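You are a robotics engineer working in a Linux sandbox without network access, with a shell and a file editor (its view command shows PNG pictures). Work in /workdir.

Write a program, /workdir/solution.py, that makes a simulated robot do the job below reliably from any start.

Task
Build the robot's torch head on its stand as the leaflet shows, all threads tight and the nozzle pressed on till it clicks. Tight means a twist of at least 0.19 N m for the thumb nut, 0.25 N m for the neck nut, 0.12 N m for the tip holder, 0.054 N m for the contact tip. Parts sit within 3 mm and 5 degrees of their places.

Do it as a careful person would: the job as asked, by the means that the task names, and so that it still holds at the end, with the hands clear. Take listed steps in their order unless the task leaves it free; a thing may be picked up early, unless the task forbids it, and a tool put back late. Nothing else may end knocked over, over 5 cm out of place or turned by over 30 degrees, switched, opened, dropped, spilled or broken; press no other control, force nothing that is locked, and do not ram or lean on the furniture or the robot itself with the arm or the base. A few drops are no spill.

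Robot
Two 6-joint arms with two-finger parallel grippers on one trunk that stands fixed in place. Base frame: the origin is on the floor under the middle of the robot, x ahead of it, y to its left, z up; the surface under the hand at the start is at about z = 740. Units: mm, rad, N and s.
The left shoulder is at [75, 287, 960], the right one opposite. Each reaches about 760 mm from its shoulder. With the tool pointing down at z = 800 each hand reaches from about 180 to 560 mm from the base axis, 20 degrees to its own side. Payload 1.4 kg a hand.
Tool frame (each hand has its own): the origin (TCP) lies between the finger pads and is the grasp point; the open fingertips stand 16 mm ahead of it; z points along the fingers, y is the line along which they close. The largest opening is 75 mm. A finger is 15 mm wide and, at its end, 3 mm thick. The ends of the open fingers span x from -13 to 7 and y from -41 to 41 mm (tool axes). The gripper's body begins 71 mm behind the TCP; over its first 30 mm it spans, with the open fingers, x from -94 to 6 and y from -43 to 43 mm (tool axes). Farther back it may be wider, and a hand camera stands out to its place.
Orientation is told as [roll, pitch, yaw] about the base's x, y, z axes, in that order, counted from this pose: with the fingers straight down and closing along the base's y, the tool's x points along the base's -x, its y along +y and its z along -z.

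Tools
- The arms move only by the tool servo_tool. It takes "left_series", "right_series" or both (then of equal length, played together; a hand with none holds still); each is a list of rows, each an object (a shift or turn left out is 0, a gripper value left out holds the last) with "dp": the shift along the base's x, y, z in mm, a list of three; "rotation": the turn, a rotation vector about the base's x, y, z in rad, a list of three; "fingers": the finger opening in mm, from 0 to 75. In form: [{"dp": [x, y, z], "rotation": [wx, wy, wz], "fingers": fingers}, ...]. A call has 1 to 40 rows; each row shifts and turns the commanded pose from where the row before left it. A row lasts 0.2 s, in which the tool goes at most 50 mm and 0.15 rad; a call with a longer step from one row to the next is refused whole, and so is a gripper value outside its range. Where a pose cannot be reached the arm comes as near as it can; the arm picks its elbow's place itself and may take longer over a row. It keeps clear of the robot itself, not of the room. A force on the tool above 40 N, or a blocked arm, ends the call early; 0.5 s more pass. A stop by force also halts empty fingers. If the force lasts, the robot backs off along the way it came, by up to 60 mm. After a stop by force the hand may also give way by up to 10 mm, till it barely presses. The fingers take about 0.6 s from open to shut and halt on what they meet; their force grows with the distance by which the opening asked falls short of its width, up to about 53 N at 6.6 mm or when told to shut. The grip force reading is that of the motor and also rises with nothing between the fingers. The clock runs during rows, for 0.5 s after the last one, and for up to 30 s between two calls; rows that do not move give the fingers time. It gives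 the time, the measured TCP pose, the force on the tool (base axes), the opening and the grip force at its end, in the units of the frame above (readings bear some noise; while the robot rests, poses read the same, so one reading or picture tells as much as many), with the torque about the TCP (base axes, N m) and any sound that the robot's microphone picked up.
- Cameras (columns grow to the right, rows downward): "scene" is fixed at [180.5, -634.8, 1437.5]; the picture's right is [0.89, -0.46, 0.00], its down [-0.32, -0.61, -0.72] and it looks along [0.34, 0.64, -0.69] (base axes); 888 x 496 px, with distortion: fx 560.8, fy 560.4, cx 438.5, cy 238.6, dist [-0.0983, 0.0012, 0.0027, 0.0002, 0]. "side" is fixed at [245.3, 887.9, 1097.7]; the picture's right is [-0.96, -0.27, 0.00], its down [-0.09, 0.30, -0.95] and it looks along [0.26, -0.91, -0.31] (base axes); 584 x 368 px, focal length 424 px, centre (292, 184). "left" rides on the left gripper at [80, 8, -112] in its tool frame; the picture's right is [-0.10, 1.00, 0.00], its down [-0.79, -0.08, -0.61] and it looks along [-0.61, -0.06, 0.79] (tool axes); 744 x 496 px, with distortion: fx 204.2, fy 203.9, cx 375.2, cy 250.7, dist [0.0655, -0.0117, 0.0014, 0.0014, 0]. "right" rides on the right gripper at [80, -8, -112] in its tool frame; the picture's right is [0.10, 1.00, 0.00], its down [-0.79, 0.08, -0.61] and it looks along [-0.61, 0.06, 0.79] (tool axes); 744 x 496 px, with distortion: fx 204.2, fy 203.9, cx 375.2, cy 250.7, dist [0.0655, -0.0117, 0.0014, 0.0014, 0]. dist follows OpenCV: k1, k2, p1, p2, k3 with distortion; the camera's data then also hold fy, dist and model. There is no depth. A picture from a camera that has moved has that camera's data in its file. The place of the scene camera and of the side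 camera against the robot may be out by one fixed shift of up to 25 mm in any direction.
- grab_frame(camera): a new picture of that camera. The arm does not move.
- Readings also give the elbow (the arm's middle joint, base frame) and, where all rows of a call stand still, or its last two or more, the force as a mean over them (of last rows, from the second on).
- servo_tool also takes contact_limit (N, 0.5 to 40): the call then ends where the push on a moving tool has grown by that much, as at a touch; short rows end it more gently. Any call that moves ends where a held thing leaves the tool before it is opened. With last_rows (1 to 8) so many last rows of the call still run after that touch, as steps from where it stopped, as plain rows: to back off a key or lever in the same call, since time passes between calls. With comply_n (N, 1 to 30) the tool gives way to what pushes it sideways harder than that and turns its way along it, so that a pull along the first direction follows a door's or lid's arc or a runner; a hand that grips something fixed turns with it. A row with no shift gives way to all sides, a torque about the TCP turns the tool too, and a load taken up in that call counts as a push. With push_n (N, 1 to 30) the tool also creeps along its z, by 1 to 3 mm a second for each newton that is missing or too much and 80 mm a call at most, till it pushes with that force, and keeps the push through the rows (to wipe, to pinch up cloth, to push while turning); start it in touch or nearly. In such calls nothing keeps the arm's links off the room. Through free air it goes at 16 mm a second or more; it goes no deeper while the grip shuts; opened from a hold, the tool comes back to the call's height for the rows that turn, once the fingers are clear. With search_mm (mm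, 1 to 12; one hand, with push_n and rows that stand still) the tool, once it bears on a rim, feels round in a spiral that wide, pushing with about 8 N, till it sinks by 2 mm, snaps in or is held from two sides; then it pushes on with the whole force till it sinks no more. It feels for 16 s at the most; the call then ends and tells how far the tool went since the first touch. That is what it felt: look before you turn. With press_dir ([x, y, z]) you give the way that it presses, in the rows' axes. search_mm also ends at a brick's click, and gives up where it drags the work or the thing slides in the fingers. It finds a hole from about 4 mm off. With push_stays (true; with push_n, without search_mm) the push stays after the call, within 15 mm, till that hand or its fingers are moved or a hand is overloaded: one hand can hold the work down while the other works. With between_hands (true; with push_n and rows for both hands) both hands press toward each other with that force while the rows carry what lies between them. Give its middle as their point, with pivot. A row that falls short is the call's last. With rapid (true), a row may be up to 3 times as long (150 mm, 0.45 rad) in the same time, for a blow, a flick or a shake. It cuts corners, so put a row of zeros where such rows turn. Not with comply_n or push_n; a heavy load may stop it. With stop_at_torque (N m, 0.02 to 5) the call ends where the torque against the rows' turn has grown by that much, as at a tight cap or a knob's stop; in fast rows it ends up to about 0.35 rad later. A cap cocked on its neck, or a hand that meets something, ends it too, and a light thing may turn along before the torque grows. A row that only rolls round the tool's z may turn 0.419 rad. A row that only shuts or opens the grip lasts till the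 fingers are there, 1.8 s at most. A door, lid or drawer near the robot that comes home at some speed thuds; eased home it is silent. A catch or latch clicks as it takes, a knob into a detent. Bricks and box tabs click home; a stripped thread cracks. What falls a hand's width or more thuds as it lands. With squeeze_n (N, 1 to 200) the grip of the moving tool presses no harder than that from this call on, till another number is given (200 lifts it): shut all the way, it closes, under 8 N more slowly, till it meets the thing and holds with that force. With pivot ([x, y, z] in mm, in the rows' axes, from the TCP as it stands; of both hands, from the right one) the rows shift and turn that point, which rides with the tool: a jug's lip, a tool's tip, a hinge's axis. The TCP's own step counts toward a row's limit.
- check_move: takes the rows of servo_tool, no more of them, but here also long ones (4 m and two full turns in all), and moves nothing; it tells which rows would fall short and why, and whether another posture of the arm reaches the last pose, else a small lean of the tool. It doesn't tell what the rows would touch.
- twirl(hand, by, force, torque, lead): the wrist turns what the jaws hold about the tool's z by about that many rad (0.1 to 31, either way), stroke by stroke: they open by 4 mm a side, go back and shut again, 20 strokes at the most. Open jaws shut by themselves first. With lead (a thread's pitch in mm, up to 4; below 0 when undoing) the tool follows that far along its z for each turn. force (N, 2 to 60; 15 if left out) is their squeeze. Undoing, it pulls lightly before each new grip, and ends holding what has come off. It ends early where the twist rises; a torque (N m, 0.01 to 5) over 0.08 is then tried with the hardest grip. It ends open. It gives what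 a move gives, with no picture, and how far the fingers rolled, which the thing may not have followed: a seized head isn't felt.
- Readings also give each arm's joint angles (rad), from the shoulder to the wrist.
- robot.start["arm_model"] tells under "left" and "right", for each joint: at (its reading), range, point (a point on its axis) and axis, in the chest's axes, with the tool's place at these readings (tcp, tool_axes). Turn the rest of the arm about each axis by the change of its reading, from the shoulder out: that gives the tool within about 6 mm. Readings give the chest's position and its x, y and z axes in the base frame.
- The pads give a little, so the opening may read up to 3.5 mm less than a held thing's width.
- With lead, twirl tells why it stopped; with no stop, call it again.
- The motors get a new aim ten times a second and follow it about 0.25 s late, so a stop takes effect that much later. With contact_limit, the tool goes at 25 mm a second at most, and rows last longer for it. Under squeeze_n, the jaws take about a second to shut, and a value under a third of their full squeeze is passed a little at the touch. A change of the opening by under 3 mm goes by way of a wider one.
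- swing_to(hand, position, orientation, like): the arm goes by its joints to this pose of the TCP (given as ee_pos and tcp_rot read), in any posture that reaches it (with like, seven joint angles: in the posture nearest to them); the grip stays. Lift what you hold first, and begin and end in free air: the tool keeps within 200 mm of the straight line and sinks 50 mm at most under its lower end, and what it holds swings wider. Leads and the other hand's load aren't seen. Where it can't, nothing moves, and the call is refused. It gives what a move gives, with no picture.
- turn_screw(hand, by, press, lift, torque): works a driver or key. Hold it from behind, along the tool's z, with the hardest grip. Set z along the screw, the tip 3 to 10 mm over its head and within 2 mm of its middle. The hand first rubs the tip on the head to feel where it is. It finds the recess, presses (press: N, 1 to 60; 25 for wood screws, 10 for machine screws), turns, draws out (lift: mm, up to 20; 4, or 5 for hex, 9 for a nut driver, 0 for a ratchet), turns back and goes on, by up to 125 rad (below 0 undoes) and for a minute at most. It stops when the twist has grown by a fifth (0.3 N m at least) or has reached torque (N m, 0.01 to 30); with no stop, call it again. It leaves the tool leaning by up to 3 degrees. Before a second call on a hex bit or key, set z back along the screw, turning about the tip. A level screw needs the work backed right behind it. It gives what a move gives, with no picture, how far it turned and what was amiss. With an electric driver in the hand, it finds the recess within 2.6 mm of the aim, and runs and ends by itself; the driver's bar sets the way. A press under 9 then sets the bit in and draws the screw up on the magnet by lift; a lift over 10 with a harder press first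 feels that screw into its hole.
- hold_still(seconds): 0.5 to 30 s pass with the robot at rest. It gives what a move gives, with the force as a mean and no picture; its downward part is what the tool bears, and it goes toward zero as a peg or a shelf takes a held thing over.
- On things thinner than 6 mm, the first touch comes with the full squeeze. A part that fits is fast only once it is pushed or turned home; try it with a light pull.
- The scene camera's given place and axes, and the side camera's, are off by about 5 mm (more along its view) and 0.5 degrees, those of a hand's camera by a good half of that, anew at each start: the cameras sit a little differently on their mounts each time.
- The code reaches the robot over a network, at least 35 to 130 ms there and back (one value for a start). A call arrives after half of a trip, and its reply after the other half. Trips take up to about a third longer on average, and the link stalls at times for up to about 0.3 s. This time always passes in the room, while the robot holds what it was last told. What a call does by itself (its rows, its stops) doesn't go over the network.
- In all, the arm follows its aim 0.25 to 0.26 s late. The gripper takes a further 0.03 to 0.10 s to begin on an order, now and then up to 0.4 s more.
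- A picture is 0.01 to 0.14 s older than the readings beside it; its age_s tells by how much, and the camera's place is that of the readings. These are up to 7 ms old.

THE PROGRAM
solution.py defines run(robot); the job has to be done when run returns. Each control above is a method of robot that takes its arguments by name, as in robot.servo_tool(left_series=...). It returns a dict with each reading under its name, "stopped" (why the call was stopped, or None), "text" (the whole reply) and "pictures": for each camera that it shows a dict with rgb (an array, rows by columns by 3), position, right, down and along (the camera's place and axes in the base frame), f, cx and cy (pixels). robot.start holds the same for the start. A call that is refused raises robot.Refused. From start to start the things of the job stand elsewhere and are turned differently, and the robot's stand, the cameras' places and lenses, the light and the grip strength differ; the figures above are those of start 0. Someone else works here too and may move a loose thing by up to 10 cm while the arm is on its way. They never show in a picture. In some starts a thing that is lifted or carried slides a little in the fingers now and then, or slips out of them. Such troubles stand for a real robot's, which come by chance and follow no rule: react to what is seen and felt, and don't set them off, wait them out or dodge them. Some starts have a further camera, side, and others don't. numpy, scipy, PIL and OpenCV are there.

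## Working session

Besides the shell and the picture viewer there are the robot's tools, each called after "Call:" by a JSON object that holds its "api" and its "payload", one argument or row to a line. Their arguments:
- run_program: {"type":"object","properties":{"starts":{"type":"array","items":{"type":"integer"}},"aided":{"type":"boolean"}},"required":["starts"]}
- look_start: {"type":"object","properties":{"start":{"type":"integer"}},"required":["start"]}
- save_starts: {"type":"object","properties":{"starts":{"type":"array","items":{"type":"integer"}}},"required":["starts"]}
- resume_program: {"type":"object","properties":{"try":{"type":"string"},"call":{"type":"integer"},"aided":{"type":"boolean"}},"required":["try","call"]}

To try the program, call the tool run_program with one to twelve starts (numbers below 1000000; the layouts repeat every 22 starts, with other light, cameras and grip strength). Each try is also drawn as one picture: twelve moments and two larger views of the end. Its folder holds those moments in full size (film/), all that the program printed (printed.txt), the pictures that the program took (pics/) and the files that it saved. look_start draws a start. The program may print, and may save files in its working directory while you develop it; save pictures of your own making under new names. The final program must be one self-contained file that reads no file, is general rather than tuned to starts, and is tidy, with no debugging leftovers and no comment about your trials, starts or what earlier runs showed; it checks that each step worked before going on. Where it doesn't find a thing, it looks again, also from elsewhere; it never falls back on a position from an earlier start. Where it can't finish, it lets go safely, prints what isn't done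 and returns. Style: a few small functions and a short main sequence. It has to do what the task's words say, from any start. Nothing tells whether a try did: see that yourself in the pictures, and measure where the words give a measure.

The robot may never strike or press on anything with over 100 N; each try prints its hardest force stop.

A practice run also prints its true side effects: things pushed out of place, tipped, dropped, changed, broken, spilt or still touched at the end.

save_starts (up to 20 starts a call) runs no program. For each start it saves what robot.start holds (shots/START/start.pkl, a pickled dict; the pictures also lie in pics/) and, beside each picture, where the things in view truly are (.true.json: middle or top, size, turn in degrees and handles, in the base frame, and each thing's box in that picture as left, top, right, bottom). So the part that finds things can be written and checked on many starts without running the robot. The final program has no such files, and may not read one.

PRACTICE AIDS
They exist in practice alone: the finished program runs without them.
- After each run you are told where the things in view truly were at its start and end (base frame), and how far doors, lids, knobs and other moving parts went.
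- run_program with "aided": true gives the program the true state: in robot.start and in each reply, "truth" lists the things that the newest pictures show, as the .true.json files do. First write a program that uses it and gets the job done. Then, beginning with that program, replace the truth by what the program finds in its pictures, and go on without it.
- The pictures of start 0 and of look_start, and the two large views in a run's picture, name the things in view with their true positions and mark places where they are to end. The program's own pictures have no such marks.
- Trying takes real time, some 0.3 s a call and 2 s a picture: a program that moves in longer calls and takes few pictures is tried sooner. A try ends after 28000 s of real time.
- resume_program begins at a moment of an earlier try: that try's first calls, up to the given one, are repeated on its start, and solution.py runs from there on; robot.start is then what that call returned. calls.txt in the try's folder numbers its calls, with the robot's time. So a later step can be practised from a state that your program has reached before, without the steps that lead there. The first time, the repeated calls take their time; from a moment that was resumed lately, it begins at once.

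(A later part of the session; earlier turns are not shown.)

```bash
cd /workdir && cat src/g_plan.py src/h_cell.py
```

```text
# ---------------------------------------------------------------- room to move

PLATFORM = [tube(1, 0, 115, core=(160, 460))], standing(0, 0, TABLE)


def finger_balls():
    """Points on a finger, from its pad outward: rows of x, y, z and radius."""
    balls = []
    for z in [16, 12, 8, 4, 0, -5, -10, -16, -22, -30, -38, -46, -54, -62, -70]:
        far = np.interp(z, [-56, -40, 16], [-94, -55, -5])
        balls += [(x, y, z, 0) for x in np.linspace(far, 6, int((6 - far) / (6 - z / 8)) + 2)
                  for y in (0, 3 + 0.35 * (16 - z))]
    return np.array(balls)


FINGER = finger_balls()
PALM = np.array([(x, y, -86, 17) for x in np.linspace(-80, -8, 4) for y in (-30, 0, 30)]
                + [(-44, 0, z, 33) for z in (-120, -150, -180)]
                + [(x, 0, -118, 9) for x in range(-10, 70, 12)]
                + [(x, y, z, 10) for x, z in ((83, -110), (92, -117), (85, -126), (76, -119)) for y in (-14, 0, 14)])


def placed(balls, pose):
    return np.c_[balls[:, :3] @ pose[1].T + pose[0], balls[:, 3]]


def hand_balls(pose, opening):
    finger = FINGER + [0, opening / 2, 0, 0]
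    return placed(np.vstack([finger, finger * [1, -1, 1, 1], PALM]), pose)


def coarse_balls(pose, opening):
    fingers = [(x, side * (opening / 2 + r / 3), z, r) for side in (1, -1)
               for x, z, r in ((0, 8, 11), (-6, -10, 17), (-14, -35, 25), (-45, -50, 27))]
    return placed(np.vstack([fingers, PALM + [0, 0, 0, 5]]), pose)


def link_balls(arm, q):
    places = arm.chain.forward(q)[1]
    along = places[:3] + np.array([0.25, 0.5, 0.75, 1])[:, None, None] * np.diff(places, axis=0)
    return np.c_[along.reshape(-1, 3), np.full(12, 48)]


def shape_balls(shape, pose):
    points = np.vstack([solid.rims[::4, :3] for solid in shape])
    return placed(np.c_[points, 0 * points[:, 0]], pose)


def room(balls, things, least=25.0):
    """The least gap between these balls and the things, if it is under the one given."""
    lowest = headroom(balls) + TABLE
    for shape, pose in things:
        size, top = map(max, zip(*(solid.extent for solid in shape)))
        if tilted(pose):
            size = top = np.hypot(size, top)
        if lowest - pose[0][2] - top > least:
            continue
        away = balls[:, :3] - pose[0]
        near = balls[np.maximum(np.hypot(away[:, 0], away[:, 1]) - size, away[:, 2] - top) - balls[:, 3] < least]
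        if len(near):
            least = min(least, (distance_to(shape, pose, near[:, :3]) - near[:, 3]).min())
    return least


def headroom(balls):
    return (balls[:, 2] - balls[:, 3]).min() - TABLE


def apart(a, b):
    """The least gap between two sets of balls."""
    return (cdist(a[:, :3], b[:, :3]) - a[:, None, 3] - b[None, :, 3]).min()


def grip_pose(point, yaw, pitch):
    """The tool's pose with the fingertips on both sides of an upright line, and their lowest corner level with point."""
    axes = tool_axes(yaw, pitch)
    return point + UP * (5 * np.cos(pitch) + max(8 * np.sin(pitch), -4 * np.sin(pitch))) - axes @ [-1, 0, 11], axes


def fingertip(pose):
    """The lowest corner of the shut fingertips."""
    return min((pose[0] + pose[1] @ [x, y, 16] for x in (-5, 7) for y in (-3, 3)), key=lambda corner: corner[2])


def turned(pose, angle, about):
    return displaced(pose, np.r_[0, 0, 0, UP * angle], about)


def tool_yaw(pose):
    return np.arctan2(-pose[1][0, 1], pose[1][1, 1])


def tool_pitch(pose):
    return np.arctan2(-pose[1][2, 0], -pose[1][2, 2])


def arc(pose, about, angle, drop=0.0):
    """Poses along a turn about an upright line."""
    n = int(abs(angle) / 0.13) + 1
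    return [lifted(turned(pose, angle * (i + 1) / n, about), -drop * (i + 1) / n) for i in range(n)]


def pace(a, b):
    """The number of rows in which an arm goes from these angles to those."""
    return int(np.abs((b - a) * [30, 25, 20, 1 / WRIST_PACE, 10, 9]).max()) + 1


def pose_between(arm, a, b, dice):
    """A random pose that may serve on the way from a to b."""
    share = dice.uniform(-0.2, 1.2)
    bearing = arm.bearing(a[0]) + share * (arm.bearing(b[0]) - arm.bearing(a[0])) + dice.normal(0, 0.15)
    xy = arm.chain.base[:2] + dice.uniform(300, 600) * np.array([np.cos(bearing), np.sin(bearing)])
    z = max(a[0][2], b[0][2]) + dice.uniform(-20, 130)
    return np.r_[xy, z], tool_axes(bearing + dice.normal(0, 0.4), dice.uniform(0.1, 0.95))


# ---------------------------------------------------------------- the work cell

class Cell:
    """Both arms, the bench and the places of all things on it."""

    def __init__(self, robot):
        self.arms = [Arm(robot, side) for side in ("left", "right")]
        self.leaflet, self.stand, self.rack, *self.parts = self.all = kit()
        self.bench, self.dice, self.daring = None, np.random.default_rng(0), 0.0

    def other(self, arm):
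        return self.arms[self.arms[0] is arm]

    def things(self, *but):
        return [part.thing for part in self.all if part.pose is not None and part not in but]

    def near(self, point, radius, *but):
        return [thing for thing in self.things(*but) if distance_to(*thing, point[None])[0] < radius]

    def seat(self, part):
        """Where the part belongs: on the studs, or on the torch body."""
        base = self.stand if self.parts.index(part) < 4 else self.parts[1]
        x, y, _ = attach(base.pose, standing(part.stud, 0, 0))[0]
        return standing(x, y, TABLE + part.seat, heading(base.pose))

    def on_torch(self, part):
        return part.pose is not None and norm((part.pose[0] - self.seat(part)[0])[:2]) < 6

    def whim(self):
        """An extra cost that makes each new attempt at a step go another way."""
        return self.dice.uniform(0, self.daring)

    def see(self, arm, moved=True):
        """A picture from the hand, placed on the bench's grain; the arm learns from it where it is."""
        if moved:
            arm.offset = np.zeros(6)
        view = arm.look()
        if moved and self.bench:
            view.agreement = self.bench.place(view)
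            arm.trust(view)
        view.hands = [(hand_shape(a.opening), a.pose) for a in self.arms]
        return view

    def gaps(self, arm, opening):
        """A function of the arm's angles: where the tool is, the least gap to anything, and that to the bench."""
        home, other, things = standing(0, 0, 0), self.other(arm), self.things() + [PLATFORM]
        own = np.vstack([hand_balls(home, opening), *(shape_balls(*thing) for thing in arm.load(home))])
        bulk = coarse_balls(home, opening)
        theirs = np.vstack([coarse_balls(other.pose, other.opening), link_balls(other, other.q)])

        def at(q):
            pose, links = arm.pose_at(q), link_balls(arm, q)
            balls = np.vstack([placed(own, pose), links])
            between_arms = apart(np.vstack([placed(bulk, pose), links]), theirs) - 26
            return pose[0], min(room(balls, things), between_arms), headroom(balls)

        return at

    def route(self, arm, goal, opening, effort=120):
        """Poses along a clear way to the goal, or None. It grows from both ends, first upward, then toward random poses."""
        gaps, roots, dice = self.gaps(arm, opening), [arm.q, arm.reach(goal, 0)], np.random.default_rng(0)
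        if roots[1] is None:
            return None
        ends = [gaps(q) for q in roots]

        def clear(q):
            if q is None:
                return False
            at, spare, height = gaps(q)
            return (spare > min(14, *(end[1] - 1.5 + 0.15 * norm(at - end[0]) for end in ends))
                    and height > min(85, *(end[2] - 3 + 1.5 * norm((at - end[0])[:2]) for end in ends)))

        trees = []
        for root, end in zip(roots, (arm.pose, goal)):
            heights = range(12, 130 if end[0][2] < TABLE + 170 or gaps(root)[1] < 25 else 0, 12)
            rising = [root, *itertools.takewhile(clear, (arm.reach(lifted(end, z), 0.7) for z in heights))]
            pause = 2 * len(trees)
            trees.append([rising[:count] + [rising[count - 1]] * pause for count in range(len(rising), 0, -3)])
        for attempt in range(effort):
            via = trees[attempt][0][-1] if attempt < 2 else arm.reach(pose_between(arm, arm.pose, goal, dice))
            if via is None:
                continue
            met = []
            for tree in trees:
                way = tree[0] if attempt < 6 else min(tree, key=lambda way: pace(way[-1], via) + 0.2 * len(way))
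                steps = np.linspace(way[-1], via, pace(way[-1], via) + 1)
                tree.append(way + list(itertools.takewhile(clear, steps)))
                met.append(len(tree[-1]) == len(way) + len(steps))
            if all(met):
                return [arm.pose_at(q) for q in trees[0][-1][1:] + trees[1][-1][::-1]]

    def travel(self, arm, goal, fingers=None):
        """Takes the hand to the goal by a way that is clear. Fingers open before it and narrow after it."""
        opening = max(arm.opening, min(fingers or 0, FULL_OPEN))
        path = self.route(arm, goal, opening)
        if path is None:
            raise Trouble(f"no clear way for the {arm.side} hand to {goal[0].round()}")
        if opening > arm.opening + 1:
            arm.grip(opening)
        self.run(arm, path)
        if fingers is not None and fingers < opening - 1:
            arm.grip(fingers)

    def run(self, arm, path):
        stopped = arm.follow(path)
        if stopped or norm(arm.pose[0] - path[-1][0]) > 25:
            raise Trouble(f"the {arm.side} arm did not get through: {stopped}")

    def park(self, arm):
        goal = np.array([230.0, 530 * arm.sign, 990]), tool_axes(0.9 * arm.sign, 0.1)
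        if norm(arm.pose[0] - goal[0]) > 30:
            self.travel(arm, goal)

    def watch(self, worker, tools, point):
        """Sets the free hand's camera where it sees the point from the side of the worker's, clear of these tool poses."""
        arm = self.other(worker)
        mount = arm.camera_pose(standing(0, 0, 0), arm.errors)
        busy = np.vstack([np.vstack([coarse_balls(tool, worker.opening + 10), link_balls(worker, worker.reach(tool))])
                          for tool in tools])
        hiding = [(hand_shape(worker.opening), tools[0]), *self.near(point, 150)]
        options = []
        for bearing, distance, height in itertools.product(np.arange(-2.2, 2.3, 0.15), (130, 160, 190, 230, 280), (20, 50, 90)):
            eye = point - [distance * np.cos(bearing), distance * np.sin(bearing), -height]
            across = abs(np.sin(bearing - tool_yaw(tools[0])))
            if across < 0.55 or (eye[1] - point[1]) * arm.sign < -40:
                continue
            ray = point + np.linspace(25, 120, 20)[:, None] * (eye - point) / norm(eye - point)
            free = np.clip(min(distance_to(*thing, ray).min() for thing in hiding) / 8, 0, 1)
            for pitch, aside in itertools.product((0.15, 0.4, 0.65, 0.85), (-0.9, -0.6, 0, 0.6, 0.9)):
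                axes = tool_axes(bearing + aside, pitch)
                x, y, depth = (point - eye) @ axes @ mount[1]
                if free and abs(x) < 1.2 * depth and -0.85 * depth < y < (-0.25 if abs(x) < 0.75 * depth else 0.2) * depth:
                    options.append((free * across / depth * (1 - height / 400), (eye - axes @ mount[0], axes)))
        arm.grip(10)
        gaps = self.gaps(arm, 10)
        for _, pose in sorted(options, key=lambda option: -option[0] * (1 + 0.2 * self.whim())):
            if (apart(coarse_balls(pose, 10), busy) > 40 and (q := arm.reach(pose)) is not None
                    and apart(link_balls(arm, q), busy) > 40 and min(gaps(q)[1:] - np.array([20, 30])) > 0
                    and (path := self.route(arm, pose, 10, 30))):
                self.run(arm, path)
                return arm

    def register(self, view, point, things, others=(), radius=45):
        """Shifts a view across its line of sight till these things, round the point, stand where they are known to be."""
        sight = (point - view.pose[0]) / norm(point - view.pose[0])
        across = np.cross(sight, UP) / norm(np.cross(sight, UP))
        spread = 0.7 * np.vstack([np.c_[across, np.cross(sight, across)], np.zeros((3, 2))])
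        step, score = fit(things, [view], spread, others=others, within=(point, radius))
        view.pose = shifted(view.pose, -step[:3])
        view.arm.trust(view)
        view.registered = step[:3], score

    def gauge(self, arm, point, watcher, first=False):
        """Measures how the held part lies in the fingers and against what stands at the point."""
        views = [self.see(arm)] + ([self.see(watcher, first)] if watcher else [])
        things, slack = self.near(point, 45), 2 if first else 0.7
        for view in views[:1 + first]:
            self.register(view, point, things, arm.load(arm.pose), 30 + max(15, arm.holds.radius))
        tool = arm.pose
        (shape, pose), (x, y, z) = arm.load(tool)[0], tool[1].T
        turns = [0.012 * y, 0.004 * np.cross(y, UP), 0.004 * UP][:3 if arm.holds.period else 2]
        spread = np.array([[*x, 0, 0, 0], [*z, 0, 0, 0], [*(0.3 * y), 0, 0, 0],
                           *([*np.cross(axis, pose[0] - tool[0] - 10 * z), *axis] for axis in turns)]).T
        guess, score = pose, 0
        for size in (slack, [2.5, 2.5, 1, 8, 2, 2], [6, 6, 1, 18, 6, 10]):
            if np.max(size) < 10 or score < 0.5:
                found = fitted(shape, guess, views, spread * np.resize(size, len(spread.T)), others=things)
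                pose, score = found if found[1] > score + 0.025 else (pose, score)
        before, arm.held = arm.held, attach(inverse(tool), pose)
        note("gauge", views, [(shape, pose), *things], (point, 45), score, gap(before, arm.held))
        if score < 0.42:
            raise Trouble(f"the {arm.holds.name} is not in the fingers as it was")
```

```bash
cd /workdir && cat src/i_handle.py
```

```text
# ---------------------------------------------------------------- choosing a grasp

PITCHES = (0.55, 0.45, 0.65, 0.35, 0.75, 0.25, 0.85, 0.15, 0.92)


def grasp_pose(part, yaw, pitch):
    return grip_pose(part.pose[0] + UP * part.low, yaw, pitch)


def effort(cell, arm, tool, part, opening, rise):
    """How awkward it is to work on the part with the tool at this pose and so far above it."""
    joints = []
    for pose in (lifted(tool, rise), tool):
        joints.append(arm.reach(pose))
        if joints[-1] is None:
            return np.inf
    balls = np.vstack([hand_balls(lifted(tool, 3), min(opening, FULL_OPEN)), link_balls(arm, joints[1])])
    spare = min(room(balls, cell.things(part) + [PLATFORM]), headroom(placed(PALM, tool)))
    if spare < 2:
        return np.inf
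    return 10 / spare + (0.35 / min(q[2] for q in joints)) ** 2 + 0.4 * joints[1][5] ** 2 + cell.whim()


def hidden(cell, arm, tool, part):
    """The share of the part that other things hide from the hand's camera."""
    eye = arm.camera_pose(tool, arm.errors)[0]
    ring = part.width / 2 * np.array([[1, 0, 0], [0, 1, 0], [-1, 0, 0], [0, -1, 0]])
    points = part.pose[0] + np.vstack([ring + UP * part.low, ring + UP * part.height])
    rays = points[:, None] + np.linspace(0.05, 0.95, 25)[:, None] * (eye - points)[:, None]
    return np.mean(np.any([np.zeros(8), *(distance_to(*thing, rays).min(1) < 0 for thing in cell.near(eye, 150, part))], axis=0))


def placing(cell, arm, part, held, goal, rise):
    """The effort and the pose of the easiest way to set the part at the goal, turned as its shape allows."""
    tool = attach(goal, inverse(held))
    tools = [turned(tool, angle, goal[0]) for angle in np.arange(0, 6.2, part.period or 0.3)]
    return min(((effort(cell, arm, tool, part, part.width + 10, rise), tool) for tool in tools
                if abs(wrapped(tool_yaw(tool) - arm.bearing(goal[0]))) < (1.9 if part.period else 1.1)),
               key=lambda option: option[0], default=(np.inf, None))


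def hover_for(cell, part):
    """How far over its seat the part is clear of what is built."""
    seat = cell.seat(part)[0]
    tops = [other.pose[0][2] + other.height for other in cell.parts if other.done and norm((other.pose[0] - seat)[:2]) < 5]
    return max([*tops, TABLE + part.entry]) + 16 - seat[2]


def lift_for(cell, part):
    """How far over its grasp the hand is clear of the part, and the part of what it stands in."""
    top = cell.seat(part)[0][2] + hover_for(cell, part) if cell.on_torch(part) else TABLE + 54 * bool(part.slot)
    return max(top - part.pose[0][2], part.height - part.low + 12)


def plan(cell, part, goal, rise):
    """The easiest grasp that brings the part to the goal, as the arm and the part's pose in its tool; or None."""
    least, best, lift = np.inf, None, lift_for(cell, part)
    for arm, pitch in itertools.product(cell.arms, PITCHES):
        yaws = (heading(part.pose) + np.array([0, np.pi]) if part is cell.parts[0]
                else arm.bearing(part.pose[0]) + np.arange(-1.5, 1.6, 0.25))
        takes = [(effort(cell, arm, grasp_pose(part, yaw, pitch), part, part.width + 20, lift)
                  + 6 * (pitch - 0.55) ** 2, yaw) for yaw in yaws]
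        takes = sorted((cost + 4 * hidden(cell, arm, grasp_pose(part, yaw, pitch), part), yaw)
                       for cost, yaw in takes if cost < least)
        for cost, yaw in takes[:None if part.period else 1]:
            if cost < least:
                held = attach(inverse(grasp_pose(part, yaw, pitch)), part.pose)
                cost += placing(cell, arm, part, held, goal, rise)[0]
                if cost < least:
                    least, best = cost, (arm, held)
    say("plan", part.name, best and best[0].side, least, best and tool_yaw(attach(part.pose, inverse(best[1]))), best and np.arccos(-best[1][1][2, 2]))
    return best


# ---------------------------------------------------------------- taking and setting down

def spot(cell, arm, part, slack, lift=0.0, least=0.35):
    """Looks at a standing part and corrects its pose."""
    view = cell.see(arm)
    spread = leeway(slack, slack, lift, 0, 0, slack * 0.008 * bool(part.period))
    pose, score = fitted(*part.thing, [view], spread, others=cell.near(part.pose[0], 150, part))
    note("spot", [view], [(part.shape, pose)], None, score, gap(part.pose, pose))
    if score < least:
        raise Trouble(f"the {part.name} is not where it was")
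    part.pose = pose


def take(cell, part, arm, held):
    """Grips the part so that it has this pose in the tool, and lifts it."""
    rise = lift_for(cell, part)
    cell.park(cell.other(arm))
    cell.travel(arm, lifted(attach(part.pose, inverse(held)), rise), fingers=part.width + 22)
    spot(cell, arm, part, 4, least=0.45)
    arm.settle(lifted(attach(part.pose, inverse(held)), 7), within=2, tries=2)
    spot(cell, arm, part, 1)
    arm.held = held
    sink(arm, part.pose[0][:2], part.pose[0][2], part.pose[0][2] - 2)
    say("at grasp", arm.foot - part.pose[0])
    arm.grip(0)
    say("opening", arm.opening, arm.read("grasp_force"))
    if abs(arm.opening - part.width + 1) > 3:
        raise Trouble(f"the fingers missed the {part.name}")
    spot(cell, arm, part, 1, least=0)
    arm.holds, arm.held, part.pose = part, attach(inverse(arm.pose), part.pose), None
    arm.go(lifted(arm.pose, rise), mm=6)


def let_go(arm):
    part, arm.holds = arm.holds, None
    foot = attach(arm.pose, arm.held)
    part.pose = standing(*foot[0], heading(foot))
    arm.grip(part.width + 10)


def rise_by(arm, height):
    """Goes straight up, as far as the arm reaches."""
    poses = line(arm.pose, lifted(arm.pose, height), 5, 1)
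    arm.follow(itertools.takewhile(lambda pose: arm.reach(pose, 0.7) is not None, poses))


def leave(arm, part):
    """Raises the open fingers over the part."""
    rise_by(arm, max(part.pose[0][2] + part.height + 12 - fingertip(arm.pose)[2], 5))


def sink(arm, axis, floor, rim, press=7.0):
    """Lowers the foot along an upright line till it is at the floor, is borne by something or slides off the line.

    It goes slowly near the height of the rim, most of all while it is not yet over the line.
    """
    lag, aside = 0.0, np.zeros(2)
    for _ in range(40):
        miss, height = axis - arm.foot[:2], arm.foot[2]
        if height < floor + 0.7 or lag > press or height < rim + 1 and norm(miss) > 3.2:
            return
        drop = 1 if 1 < height - rim < 5 and norm(miss) > 0.9 else 2 if abs(height - rim) < 6 or lag > 3.5 else 4
        drop = min(drop, height - floor + 0.3)
        shift = np.clip(aside + 0.8 * miss * (norm(miss) > (0.7 if height < rim - 3 else 0.2)), -5, 5) - aside
        aside += shift
        if arm.nudge(shift, drop):
            return
        lag = max(0.0, lag + drop - height + arm.foot[2])
        state(arm, standing(*axis, rim, heading(attach(arm.pose, arm.held))), f"sink {lag:.1f}")


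def lower(cell, arm, watcher, goal, point):
    """Lowers the held part to the goal. Where it meets a rim, it rises and aims anew, each time a little elsewhere.

    It aims slightly short, since a part that bears on a rim slides away from the arm's base.
    """
    rim = point[2]
    for attempt in range(10):
        aside = 0.3 * np.sqrt(max(attempt - 1, 0)) * turn(UP * 2.4 * attempt)[:, 0]
        axis = (goal[0] + aside - 0.35 * arm.outward(point))[:2]
        if attempt:
            rise_by(arm, rim + 18 - arm.foot[2])
            cell.gauge(arm, point, watcher)
        arm.go(attach((np.r_[axis, rim + 11], goal[1]), inverse(arm.held)), mm=6)
        for height in (5.5, 3):
            sink(arm, axis, rim + height, rim)
            cell.gauge(arm, point, watcher)
            state(arm, (np.r_[axis, rim], goal[1]), "gauged")
        sink(arm, axis, goal[0][2] - 3, rim, 7 + 0.6 * attempt)
        arm.relax()
        cell.gauge(arm, point, watcher)
        state(arm, goal, "blocked")
        rim = min(arm.foot[2], point[2]) if norm(arm.foot[:2] - goal[0][:2]) < 3 else point[2]
        if rim < goal[0][2] + min(3, 0.55 * (point[2] - goal[0][2])):
            return
    raise Trouble(f"the {arm.holds.name} does not go on")


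def put(cell, arm):
    """Sets the held part on the torch, as far as it goes without turning or pressing."""
    part = arm.holds
    seat, rise = cell.seat(part), hover_for(cell, part)
    cost, tool = placing(cell, arm, part, arm.held, seat, rise)
    if cost == np.inf:
        raise Trouble(f"no way to bring the {part.name} to its place")
    seat, entry = attach(tool, arm.held), part.entry - part.seat
    point = seat[0] + UP * entry
    cell.park(cell.other(arm))
    cell.travel(arm, lifted(tool, rise))
    watcher = cell.watch(arm, [lifted(tool, entry + 3), lifted(tool, rise), tool], point)
    say("watcher", watcher and watcher.pose[0], "worker", tool_yaw(tool))
    cell.gauge(arm, point, watcher, first=True)
    state(arm, seat, "gauged")
    lower(cell, arm, watcher, lifted(seat, part.free), point)
    cell.park(cell.other(arm))
    if part.lead:
        start_thread(cell, arm)
    else:
        let_go(arm)
    part.pose = np.r_[seat[0][:2], part.pose[0][2]], part.pose[1]
    leave(arm, part)
    return arm


def free_places(cell, part):
    """Poses on the bench where the part would have room, those before the stand first."""
    sites = np.array([(x, y, TABLE + 4) for x in range(320, 620, 30) for y in range(-300, 420, 30)], float)
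    sites = sites[np.min([distance_to(*thing, sites) for thing in cell.things(part)], axis=0) > part.radius + 30]
    handy = cell.stand.pose[0] * [1, 0.5, 1] - [110, 0, 0]
    return [standing(x, y, TABLE, yaw) for x, y, _ in sorted(sites, key=lambda site: norm(site - handy))[:40:3]
            for yaw in np.arange(0, part.period or 0.01, 0.8)]


def set_down(cell, arm, goals):
    """Stands the held part on the bench, at the first of the goals that the hand can reach."""
    part = arm.holds
    for goal in goals:
        cost, tool = placing(cell, arm, part, arm.held, goal, 25)
        if cost < np.inf and (path := cell.route(arm, lifted(tool, 25), arm.opening, 30)):
            cell.run(arm, path)
            cell.see(arm)
            arm.go(lifted(tool, 8), mm=6)
            sink(arm, goal[0][:2], TABLE - 2, TABLE)
            arm.relax()
            let_go(arm)
            part.pose = standing(*part.pose[0][:2], TABLE, heading(part.pose))
            return leave(arm, part)
    raise Trouble(f"no place to set the {part.name} down")


def drag(cell, part):
    """Lays the shut fingertips on the part, on one end if it is the plate, and draws it toward the arm."""
    options = []
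    for arm, end, (pitch, roll) in itertools.product(cell.arms, (-45, 45) if part is cell.parts[0] else (0,),
                                                     [(0.45, 0), (0.6, 0), (0.75, 0), (1.2, 1.5), (1.2, -1.5)]):
        point = attach(part.pose, standing(end, 0, part.height))[0]
        axes = tool_axes(arm.bearing(point), pitch) @ turn(UP * roll)
        tool = point + 7 * arm.outward(point) - fingertip((np.zeros(3), axes)), axes
        way = -65 * arm.outward(point)
        cost = sum(effort(cell, arm, shifted(tool, share * way), part, 0, 20) for share in (0, 0.5, 1))
        cost += 40 / max(room(shape_balls(part.shape, shifted(part.pose, 0.6 * way)), cell.things(part)), 1) + 5 * pitch
        options.append((cost + norm(point - arm.chain.base) / 15, arm, attach(inverse(part.pose), tool), way))
    cost, arm, tool, way = min(options, key=lambda option: option[0])
    say("drag", arm.side, [round(option[0], 1) for option in options if option[0] < np.inf])
    if cost == np.inf:
        raise Trouble(f"the {part.name} is out of reach")
    cell.park(cell.other(arm))
    cell.travel(arm, shifted(attach(part.pose, tool), 50 * UP + way / 2), fingers=0)
    for height in (22, 6):
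        spot(cell, arm, part, 4, least=0.42)
        arm.go(lifted(attach(part.pose, tool), height), mm=4)
    tool = attach(part.pose, tool)
    arm.go(lifted(tool, -6), mm=3)
    say("pressing", gap(tool, arm.pose)[:3], arm.read("wrist_force"))
    arm.follow(line(lifted(tool, -6), shifted(tool, way - 6 * UP), 4, 1))
    say("dragged", gap(tool, arm.pose)[:3], arm.read("wrist_force"))
    rise_by(arm, 30)


def bring_nearer(cell, part):
    """Moves a part that no grasp brings to the torch to a place from which one does."""
    for goal in free_places(cell, part):
        if grasp := plan(cell, part, goal, 25):
            here, part.pose = part.pose, goal
            onward = plan(cell, part, cell.seat(part), hover_for(cell, part))
            part.pose = here
            if onward:
                take(cell, part, *grasp)
                return set_down(cell, grasp[0], [goal, *free_places(cell, part)])
    drag(cell, part)
    survey(cell)


def fetch(cell, part):
    """Picks the part up with a grasp that suits its place on the torch; tells the arm."""
    for _ in range(4):
        if part.pose is None:
            raise Trouble(f"the {part.name} is not to be seen")
        if grasp := plan(cell, part, cell.seat(part), hover_for(cell, part)):
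            take(cell, part, *grasp)
            return grasp[0]
        bring_nearer(cell, part)
    raise Trouble(f"no grasp for the {part.name}")


# ---------------------------------------------------------------- turning and pressing home

def sweep(cell, arm, part, tool):
    """The widest run of turns about the part that the tool can make, as its clockwise and its other end."""
    angles, things, free = np.arange(-2.2, 2.25, 0.1), cell.near(part.pose[0], 250, part), []
    for angle in angles:
        pose = turned(tool, angle, part.pose[0])
        q = arm.reach(pose)
        free.append(q is not None and room(np.vstack([hand_balls(lifted(pose, 2), part.width + 9), link_balls(arm, q)]), things, 3) > 2)
    runs, count = ndimage.label(free)
    return max((angles[runs == i + 1][[0, -1]] for i in range(count)), key=np.ptp, default=np.zeros(2))


def start_thread(cell, arm):
    """Gives the held part its first turn, lets it go and turns back."""
    tool, part = arm.pose, arm.holds
    part.pose = attach(tool, arm.held)
    axis, angle = part.pose[0], min(0, sweep(cell, arm, part, tool)[0])
    arm.follow(arc(lifted(tool, -2), axis, angle), wait=1, stop_at_torque=0.3)
    angle = wrapped(tool_yaw(arm.pose) - tool_yaw(tool))
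    let_go(arm)
    arm.follow(arc(turned(tool, angle, axis), axis, -angle))


def close_in(cell, arm, part, yaw, pitch):
    """Brings the open fingers to both sides of a part on the torch."""
    cell.park(cell.other(arm))
    cell.travel(arm, lifted(grasp_pose(part, yaw, pitch), part.height - part.low + 10), fingers=part.width + 16)
    spot(cell, arm, part, 0, 2.5)
    arm.settle(grasp_pose(part, yaw, pitch))
    arm.grip(part.width + 10)


def measure(cell, arm, part, lift):
    """How far over its seat the part stands, measured against what is round it."""
    view, things, seat = cell.see(arm), cell.near(part.pose[0], 45, part), cell.seat(part)[0]
    cell.register(view, part.pose[0], things, [part.thing])
    pose, score = fitted(*part.thing, [view], leeway(0, 0, lift), others=things)
    note("measure", [view], [(part.shape, pose), *things], (pose[0], 45), score, [*(pose[0] - seat), 0, 0, 0])
    if score < 0.47:
        raise Trouble(f"the {part.name} is not on the torch")
    part.pose = pose
    return pose[0][2] - seat[2]


def stroke(arm, part, pitch, yaw, angle):
    """Turns the part clockwise from this yaw; tells whether it was too tight for that."""
    axis, tool = part.pose[0], grasp_pose(part, yaw, pitch)
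    arm.settle(tool, within=1.5, tries=2)
    arm.grip(0, squeeze=part.squeeze)
    stopped = arm.follow(arc(lifted(tool, -0.5), axis, -angle, angle * part.lead / 2 / np.pi), wait=0,
                         stop_at_torque=1.4 * part.tight)
    say("stroke", angle, arm.opening, arm.read("grasp_force"), arm.read("ft_torque")[2], arm.read("wrist_force"), yaw - tool_yaw(arm.pose))
    arm.grip(part.width + 11)
    return bool(stopped) and "torque" in stopped


def swivel(arm, part, pitch, yaw):
    """Turns the open hand about the part to this yaw."""
    now = tool_yaw(arm.pose)
    arm.follow(arc(grasp_pose(part, now, pitch), part.pose[0], yaw - now), wait=2)


def screw(cell, part):
    """Turns the part down, stroke by stroke, till three in a row end at more than the twist that it needs."""
    seat, options = cell.seat(part)[0], []
    for arm, pitch in itertools.product(cell.arms, (0.35, 0.5, 0.65, 0.8)):
        last, first = arm.bearing(seat) + sweep(cell, arm, part, grasp_pose(part, arm.bearing(seat), pitch))
        if arm.reach(lifted(grasp_pose(part, (first + last) / 2, pitch), part.height - part.low + 10)) is not None:
            options.append((first - last - 0.5 * abs(pitch - 0.55) - 0.2 * cell.whim(), arm, pitch, (first + last) / 2, first - last))
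    if not options:
        raise Trouble(f"no way to turn the {part.name}")
    _, arm, pitch, middle, widest = max(options, key=lambda option: option[0])
    say("screw", arm.side, pitch, middle, widest)
    close_in(cell, arm, part, middle, pitch)
    heights, stalls, angle = [measure(cell, arm, part, 2.5)], 0, widest
    while stalls < 3 and len(heights) < 70 and (len(heights) < 9 or heights[-9] - heights[-1] > 0.4):
        swivel(arm, part, pitch, middle + angle / 2)
        stalls = stalls + 1 if stroke(arm, part, pitch, middle + angle / 2, angle) else 0
        swivel(arm, part, pitch, middle)
        heights.append(measure(cell, arm, part, 0.6))
        slowed = heights[-1] < 1.5 and heights[-2] - heights[-1] < 0.06 * part.lead * angle
        angle = min(widest, 1.0) if stalls or slowed else widest
    leave(arm, part)
    if heights[-1] > 1.8:
        raise Trouble(f"the {part.name} does not turn down")
    return arm


def press(cell, part):
    """Grips the part, with the fingers as steep as they reach, and presses it down till it clicks."""
    seat, rise = cell.seat(part)[0], part.height - part.low + 10
    options = [(effort(cell, arm, grasp_pose(part, arm.bearing(seat), pitch), part, part.width + 16, rise) + 8 * pitch, arm, pitch)
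               for arm, pitch in itertools.product(cell.arms, PITCHES)]
    _, arm, pitch = min(options, key=lambda option: option[0])
    close_in(cell, arm, part, arm.bearing(seat), pitch)
    if measure(cell, arm, part, 2.5) > 1.5:
        arm.settle(grasp_pose(part, arm.bearing(seat), pitch))
        arm.grip(0)
        clicks, before = arm.clicks, arm.pose[0]
        for _ in range(14):
            if arm.nudge((0, 0), 2.5) or arm.clicks > clicks or arm.read("wrist_force")[2] > 32:
                break
            say("press", pitch, arm.pose[0] - before, arm.read("wrist_force"))
        arm.relax()
        arm.grip(part.width + 10)
    leave(arm, part)
    return arm
```

```bash
cd /workdir && cat src/j_main.py; cat src/dev.py; cat lab.py; cat exp.py
```

```text
# ---------------------------------------------------------------- looking over the bench

# Poses of the left hand (x, y, z, yaw, pitch) from which its camera covers its half of the bench.
OUTLOOKS = [(300, 480, 990, 0.5, -0.1), (470, 540, 950, 1.0, 0.25), (600, 480, 930, -0.2, 0.7), (510, 330, 930, 0.7, 0.1),
            (430, 380, 920, -0.8, 0.7), (340, 250, 990, -0.2, -0.05), (330, 90, 930, -1.3, 0.15), (470, 110, 940, 0.3, 0.15),
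            (570, 60, 930, -0.7, 0.65), (540, 230, 930, -1.0, 0.25)]


def look_round(cell, aside):
    """Pictures of the whole bench, from the usual outlooks shifted a little."""
    views = []
    for arm in cell.arms:
        cell.park(cell.other(arm))
        for x, y, z, yaw, pitch in OUTLOOKS:
            pose = np.array([x - abs(aside), arm.sign * y + aside, z]), tool_axes(arm.sign * yaw, pitch)
            if (q := arm.reach(pose, 0)) is not None and cell.gaps(arm, FULL_OPEN)(q)[1] > 20:
                if path := cell.route(arm, pose, FULL_OPEN, 20):
                    cell.run(arm, path)
                    views.append(cell.see(arm))
    return views


def guesses_for(cell, part, volume):
    """Where the part may be: in its slot in the rack, on the bench, or on the torch."""
    if part.slot and cell.rack.pose is not None:
        yield from (attach(cell.rack.pose, standing(way * part.slot[0], 0, part.slot[1])) for way in (1, -1))
    free = np.min([distance_to(*thing, SITES + 4 * UP) for thing in cell.things() + [PLATFORM]], axis=0) > 8
    yield from likely_poses(part, volume, free)[:8]


def survey(cell):
    """Finds every thing that is not yet on the torch or in a hand."""
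    views = look_round(cell, cell.dice.uniform(-8, 8) * cell.daring)
    if cell.bench is None:
        views = calibrate(cell.arms, views)
        cell.bench = Bench(views)
    volume = colour_volume(views)
    cell.leaflet.pose = leaflet_pose(volume)
    wanted = [part for part in cell.all[:0:-1] if not part.done and part not in (arm.holds for arm in cell.arms)]
    for part in wanted:
        part.pose = None
    for part in sorted(wanted, key=lambda part: -part.radius):
        part.pose = confirm(part, guesses_for(cell, part, volume), views, cell.things())
    cell.stand.done = cell.stand.pose is not None
    part = next(part for part in cell.parts if not part.done)
    if part.pose is None and part in wanted and cell.stand.done:
        heights = np.arange(0, part.entry - part.seat + 3, 4)
        part.pose = confirm(part, [lifted(cell.seat(part), z) for z in heights], views, cell.things(), lift=2)
    note("survey", views, [])


# ---------------------------------------------------------------- the job

def check(cell, arm, part):
    """Looks whether the part sits in its place."""
    seat = cell.seat(part)
    spot(cell, arm, part, 0.5, 1.2, least=0.47)
    miss = gap(seat, part.pose)
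    say("rests", part.name, miss)
    if norm(miss[:2]) > 3.5 or abs(miss[2]) > 2.5:
        raise Trouble(f"the {part.name} is {norm(miss[:3]):.0f} mm from its place")
    if not part.period:
        part.pose = standing(*seat[0][:2], part.pose[0][2])
    part.done = True


def fit_part(cell, part):
    """Takes the part from wherever it is now to its place, and makes it fast."""
    arm = next((arm for arm in cell.arms if arm.holds), None)
    if not cell.stand.done or arm is None and part.pose is None:
        raise Trouble(f"the {part.name if cell.stand.done else 'stand'} is not to be seen")
    if arm or not cell.on_torch(part) or part.pose[0][2] > TABLE + part.seat + part.free + 3:
        arm = put(cell, arm or fetch(cell, part))
    if part.lead:
        arm = screw(cell, part)
    elif part.free or arm is None:
        arm = press(cell, part)
    check(cell, arm, part)


def back_off(cell):
    """Opens empty fingers and raises both hands from whatever they were at."""
    for arm in cell.arms:
        arm.relax()
        if not arm.holds:
            arm.grip(arm.opening + 10)
        if arm.pose[0][2] < TABLE + 240:
            part = arm.holds
            rise_by(arm, max(cell.seat(part)[0][2] + hover_for(cell, part) - arm.foot[2], 20) if part else 40)


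def recover(cell, attempt):
    """Gets ready for another attempt: a held part is tried once more as it is, then set down and found anew."""
    back_off(cell)
    for arm in cell.arms:
        if arm.holds and not arm.holds.slot and attempt % 2:
            cell.park(cell.other(arm))
            set_down(cell, arm, free_places(cell, arm.holds))
    if not any(arm.holds for arm in cell.arms):
        survey(cell)


def install(cell, part):
    """Tries the part, each time a little otherwise, till it is in place; tells whether it is."""
    for attempt in range(6):
        cell.daring = 1.5 * bool(attempt)
        try:
            if attempt or cell.bench is None:
                recover(cell, attempt - 1)
            fit_part(cell, part)
            return True
        except Trouble as trouble:
            print(f"{part.name}: {trouble}")
            say("TROUBLE", trouble)
    return False


def clear_hands(cell):
    """Sets down what is held and takes both hands away."""
    for arm in sorted(cell.arms, key=lambda arm: arm.holds is not None):
        try:
            if arm.holds:
                back_off(cell)
                set_down(cell, arm, free_places(cell, arm.holds))
            cell.park(arm)
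        except Trouble as trouble:
            print(trouble)


def run(robot):
    cell = Cell(robot)
    for part in cell.parts:
        if not install(cell, part):
            break
    clear_hands(cell)
    missing = [part.name for part in cell.parts if not part.done]
    print("Not done: " + ", ".join(missing) if missing else "The torch head is built.")


# ---- development harness (not part of the final program)
import pickle, time, sys, os, traceback, copyreg
cv2.setNumThreads(1)
np.set_printoptions(precision=2, suppress=True, linewidth=200)
class Recorder:
    def __init__(s, robot, calls=0):
        s._r = robot; s.start = robot.start; s.Refused = robot.Refused; s.n = calls; s.log = [('start', {}, robot.start)]
    def __getattr__(s, name):
        if name.startswith('_'): raise AttributeError(name)
        def call(**k):
            r = getattr(s._r, name)(**k); s.n += 1
            if r.get('stopped') or extra(r): say('!!',(r.get('stopped') or '')[:90],extra(r) or '')
            return r
        return call
    def __reduce__(s): return (type(None), ())
    def save(s): pickle.dump(s.log, open('log.pkl', 'wb'))
import __main__
class _U(pickle.Unpickler):
    def find_class(s, m, n): return _G[n] if m in ('__main__', '<run_path>', 'sol') and n in _G else super().find_class(m, n)
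_G = globals()
def load(f): return _U(open(f, 'rb')).load()
def dump(o, f, mode='wb'):
    import types
    for m in ('<run_path>',):
        mod = sys.modules.setdefault(m, types.ModuleType(m)); mod.__dict__.update({k: v for k, v in _G.items() if isinstance(v, type)})
    with open(f, mode) as h: pickle.dump(o, h)
def loads(f):
    h = open(f, 'rb'); out = []
    while h.peek(1): out.append(_U(h).load())
    return out
class Fake:
    def __init__(s, log): s.start = log[0][2]
    def grab_frame(s, camera): return s.cur
import json, resource, copy
NSHOT=[0]; T0=time.time(); LOG=[]
def say(*a):
    t=' '.join(str(round(float(x),2) if isinstance(x,(float,np.floating)) else x) for x in a)
    LOG.append(f'{RB.n:5d} {time.time()-T0:5.0f} {t}')
    with open('log.txt','a') as f: f.write(LOG[-1]+'\n')
def note(tag,views,things,within=None,score=0,step=np.zeros(6)):
    step=np.array(step,float)
    say(f'#{NSHOT[0]}',tag,score,step[:3].round(2),np.degrees(step[3:]).round(1),[(round(float(getattr(v,'agreement',0)),2),)+((v.registered[0].round(1).tolist(),round(float(v.registered[1]),2)) if hasattr(v,'registered') else ()) for v in views[:2]])
    for v in views:
        u=copy.copy(v); u.jpg=cv2.imencode('.jpg',v.raw,[cv2.IMWRITE_JPEG_QUALITY,96,cv2.IMWRITE_JPEG_SAMPLING_FACTOR,cv2.IMWRITE_JPEG_SAMPLING_FACTOR_444])[1]
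        u.raw=u.bench=None; u.side=v.arm.side; u.arm=None; dump((tag,u,things,within),'shots.pkl','ab'); NSHOT[0]+=1
def begin(robot,f):
    global L,R,RB,C
    st=load(f); C=st['cell']; RB=Recorder(robot,st['calls'])
    for old,new in zip(C.all,kit()): new.pose=old.pose; new.done=old.done; old.__dict__.update(new.__dict__)
    for a in C.arms:
        a.robot=RB; was=a.read_pose; a.note(robot.start); d=gap(was,a.read_pose)
        if norm(d[:3])>3: print('replay differs',a.side,d); a.command=moved(a.command,d)
    L,R=C.arms; return C
def keep(tag):
    dump(dict(cell=C,calls=RB.n),f'st_{tag}.pkl'); r=resource.getrusage(0); say('state',tag,'calls',RB.n,'cpu',int(r.ru_utime+r.ru_stime),'MB',r.ru_maxrss//1024)
def extra(reply):
    return [l[:110] for l in reply['text'].split('\n') if not l.startswith(('left_','right_','chest','clock','taken','stops so far','left joints','right joints','stopped in'))]
def state(arm,goal,tag=''):
    p=attach(arm.pose,arm.held); e=gap(goal,p); c=gap(arm.read_pose,arm.command)
    say(tag,'e',e[:3].round(1),np.degrees(e[3:]).round(1),'cmd',c[:3].round(1),'F',arm.read('wrist_force'),arm.opening)
_install, _run, _Cell = install, run, Cell.__init__
STATE=None
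def install(cell,part):
    if part.done: return True
    say('PART',part.name); ok=_install(cell,part); keep(cell.parts.index(part)+1); return ok
def run(robot):
    global RB,C
    if STATE: begin(robot,STATE)
    else: RB=Recorder(robot); C=Cell(RB)
    try:
        for part in C.parts:
            if not install(C,part): break
        clear_hands(C)
    except Exception: print(traceback.format_exc()[-700:]); say(traceback.format_exc()); keep('x')
    print('NOT DONE',[p.name for p in C.parts if not p.done],LOG[-1][:60])
```

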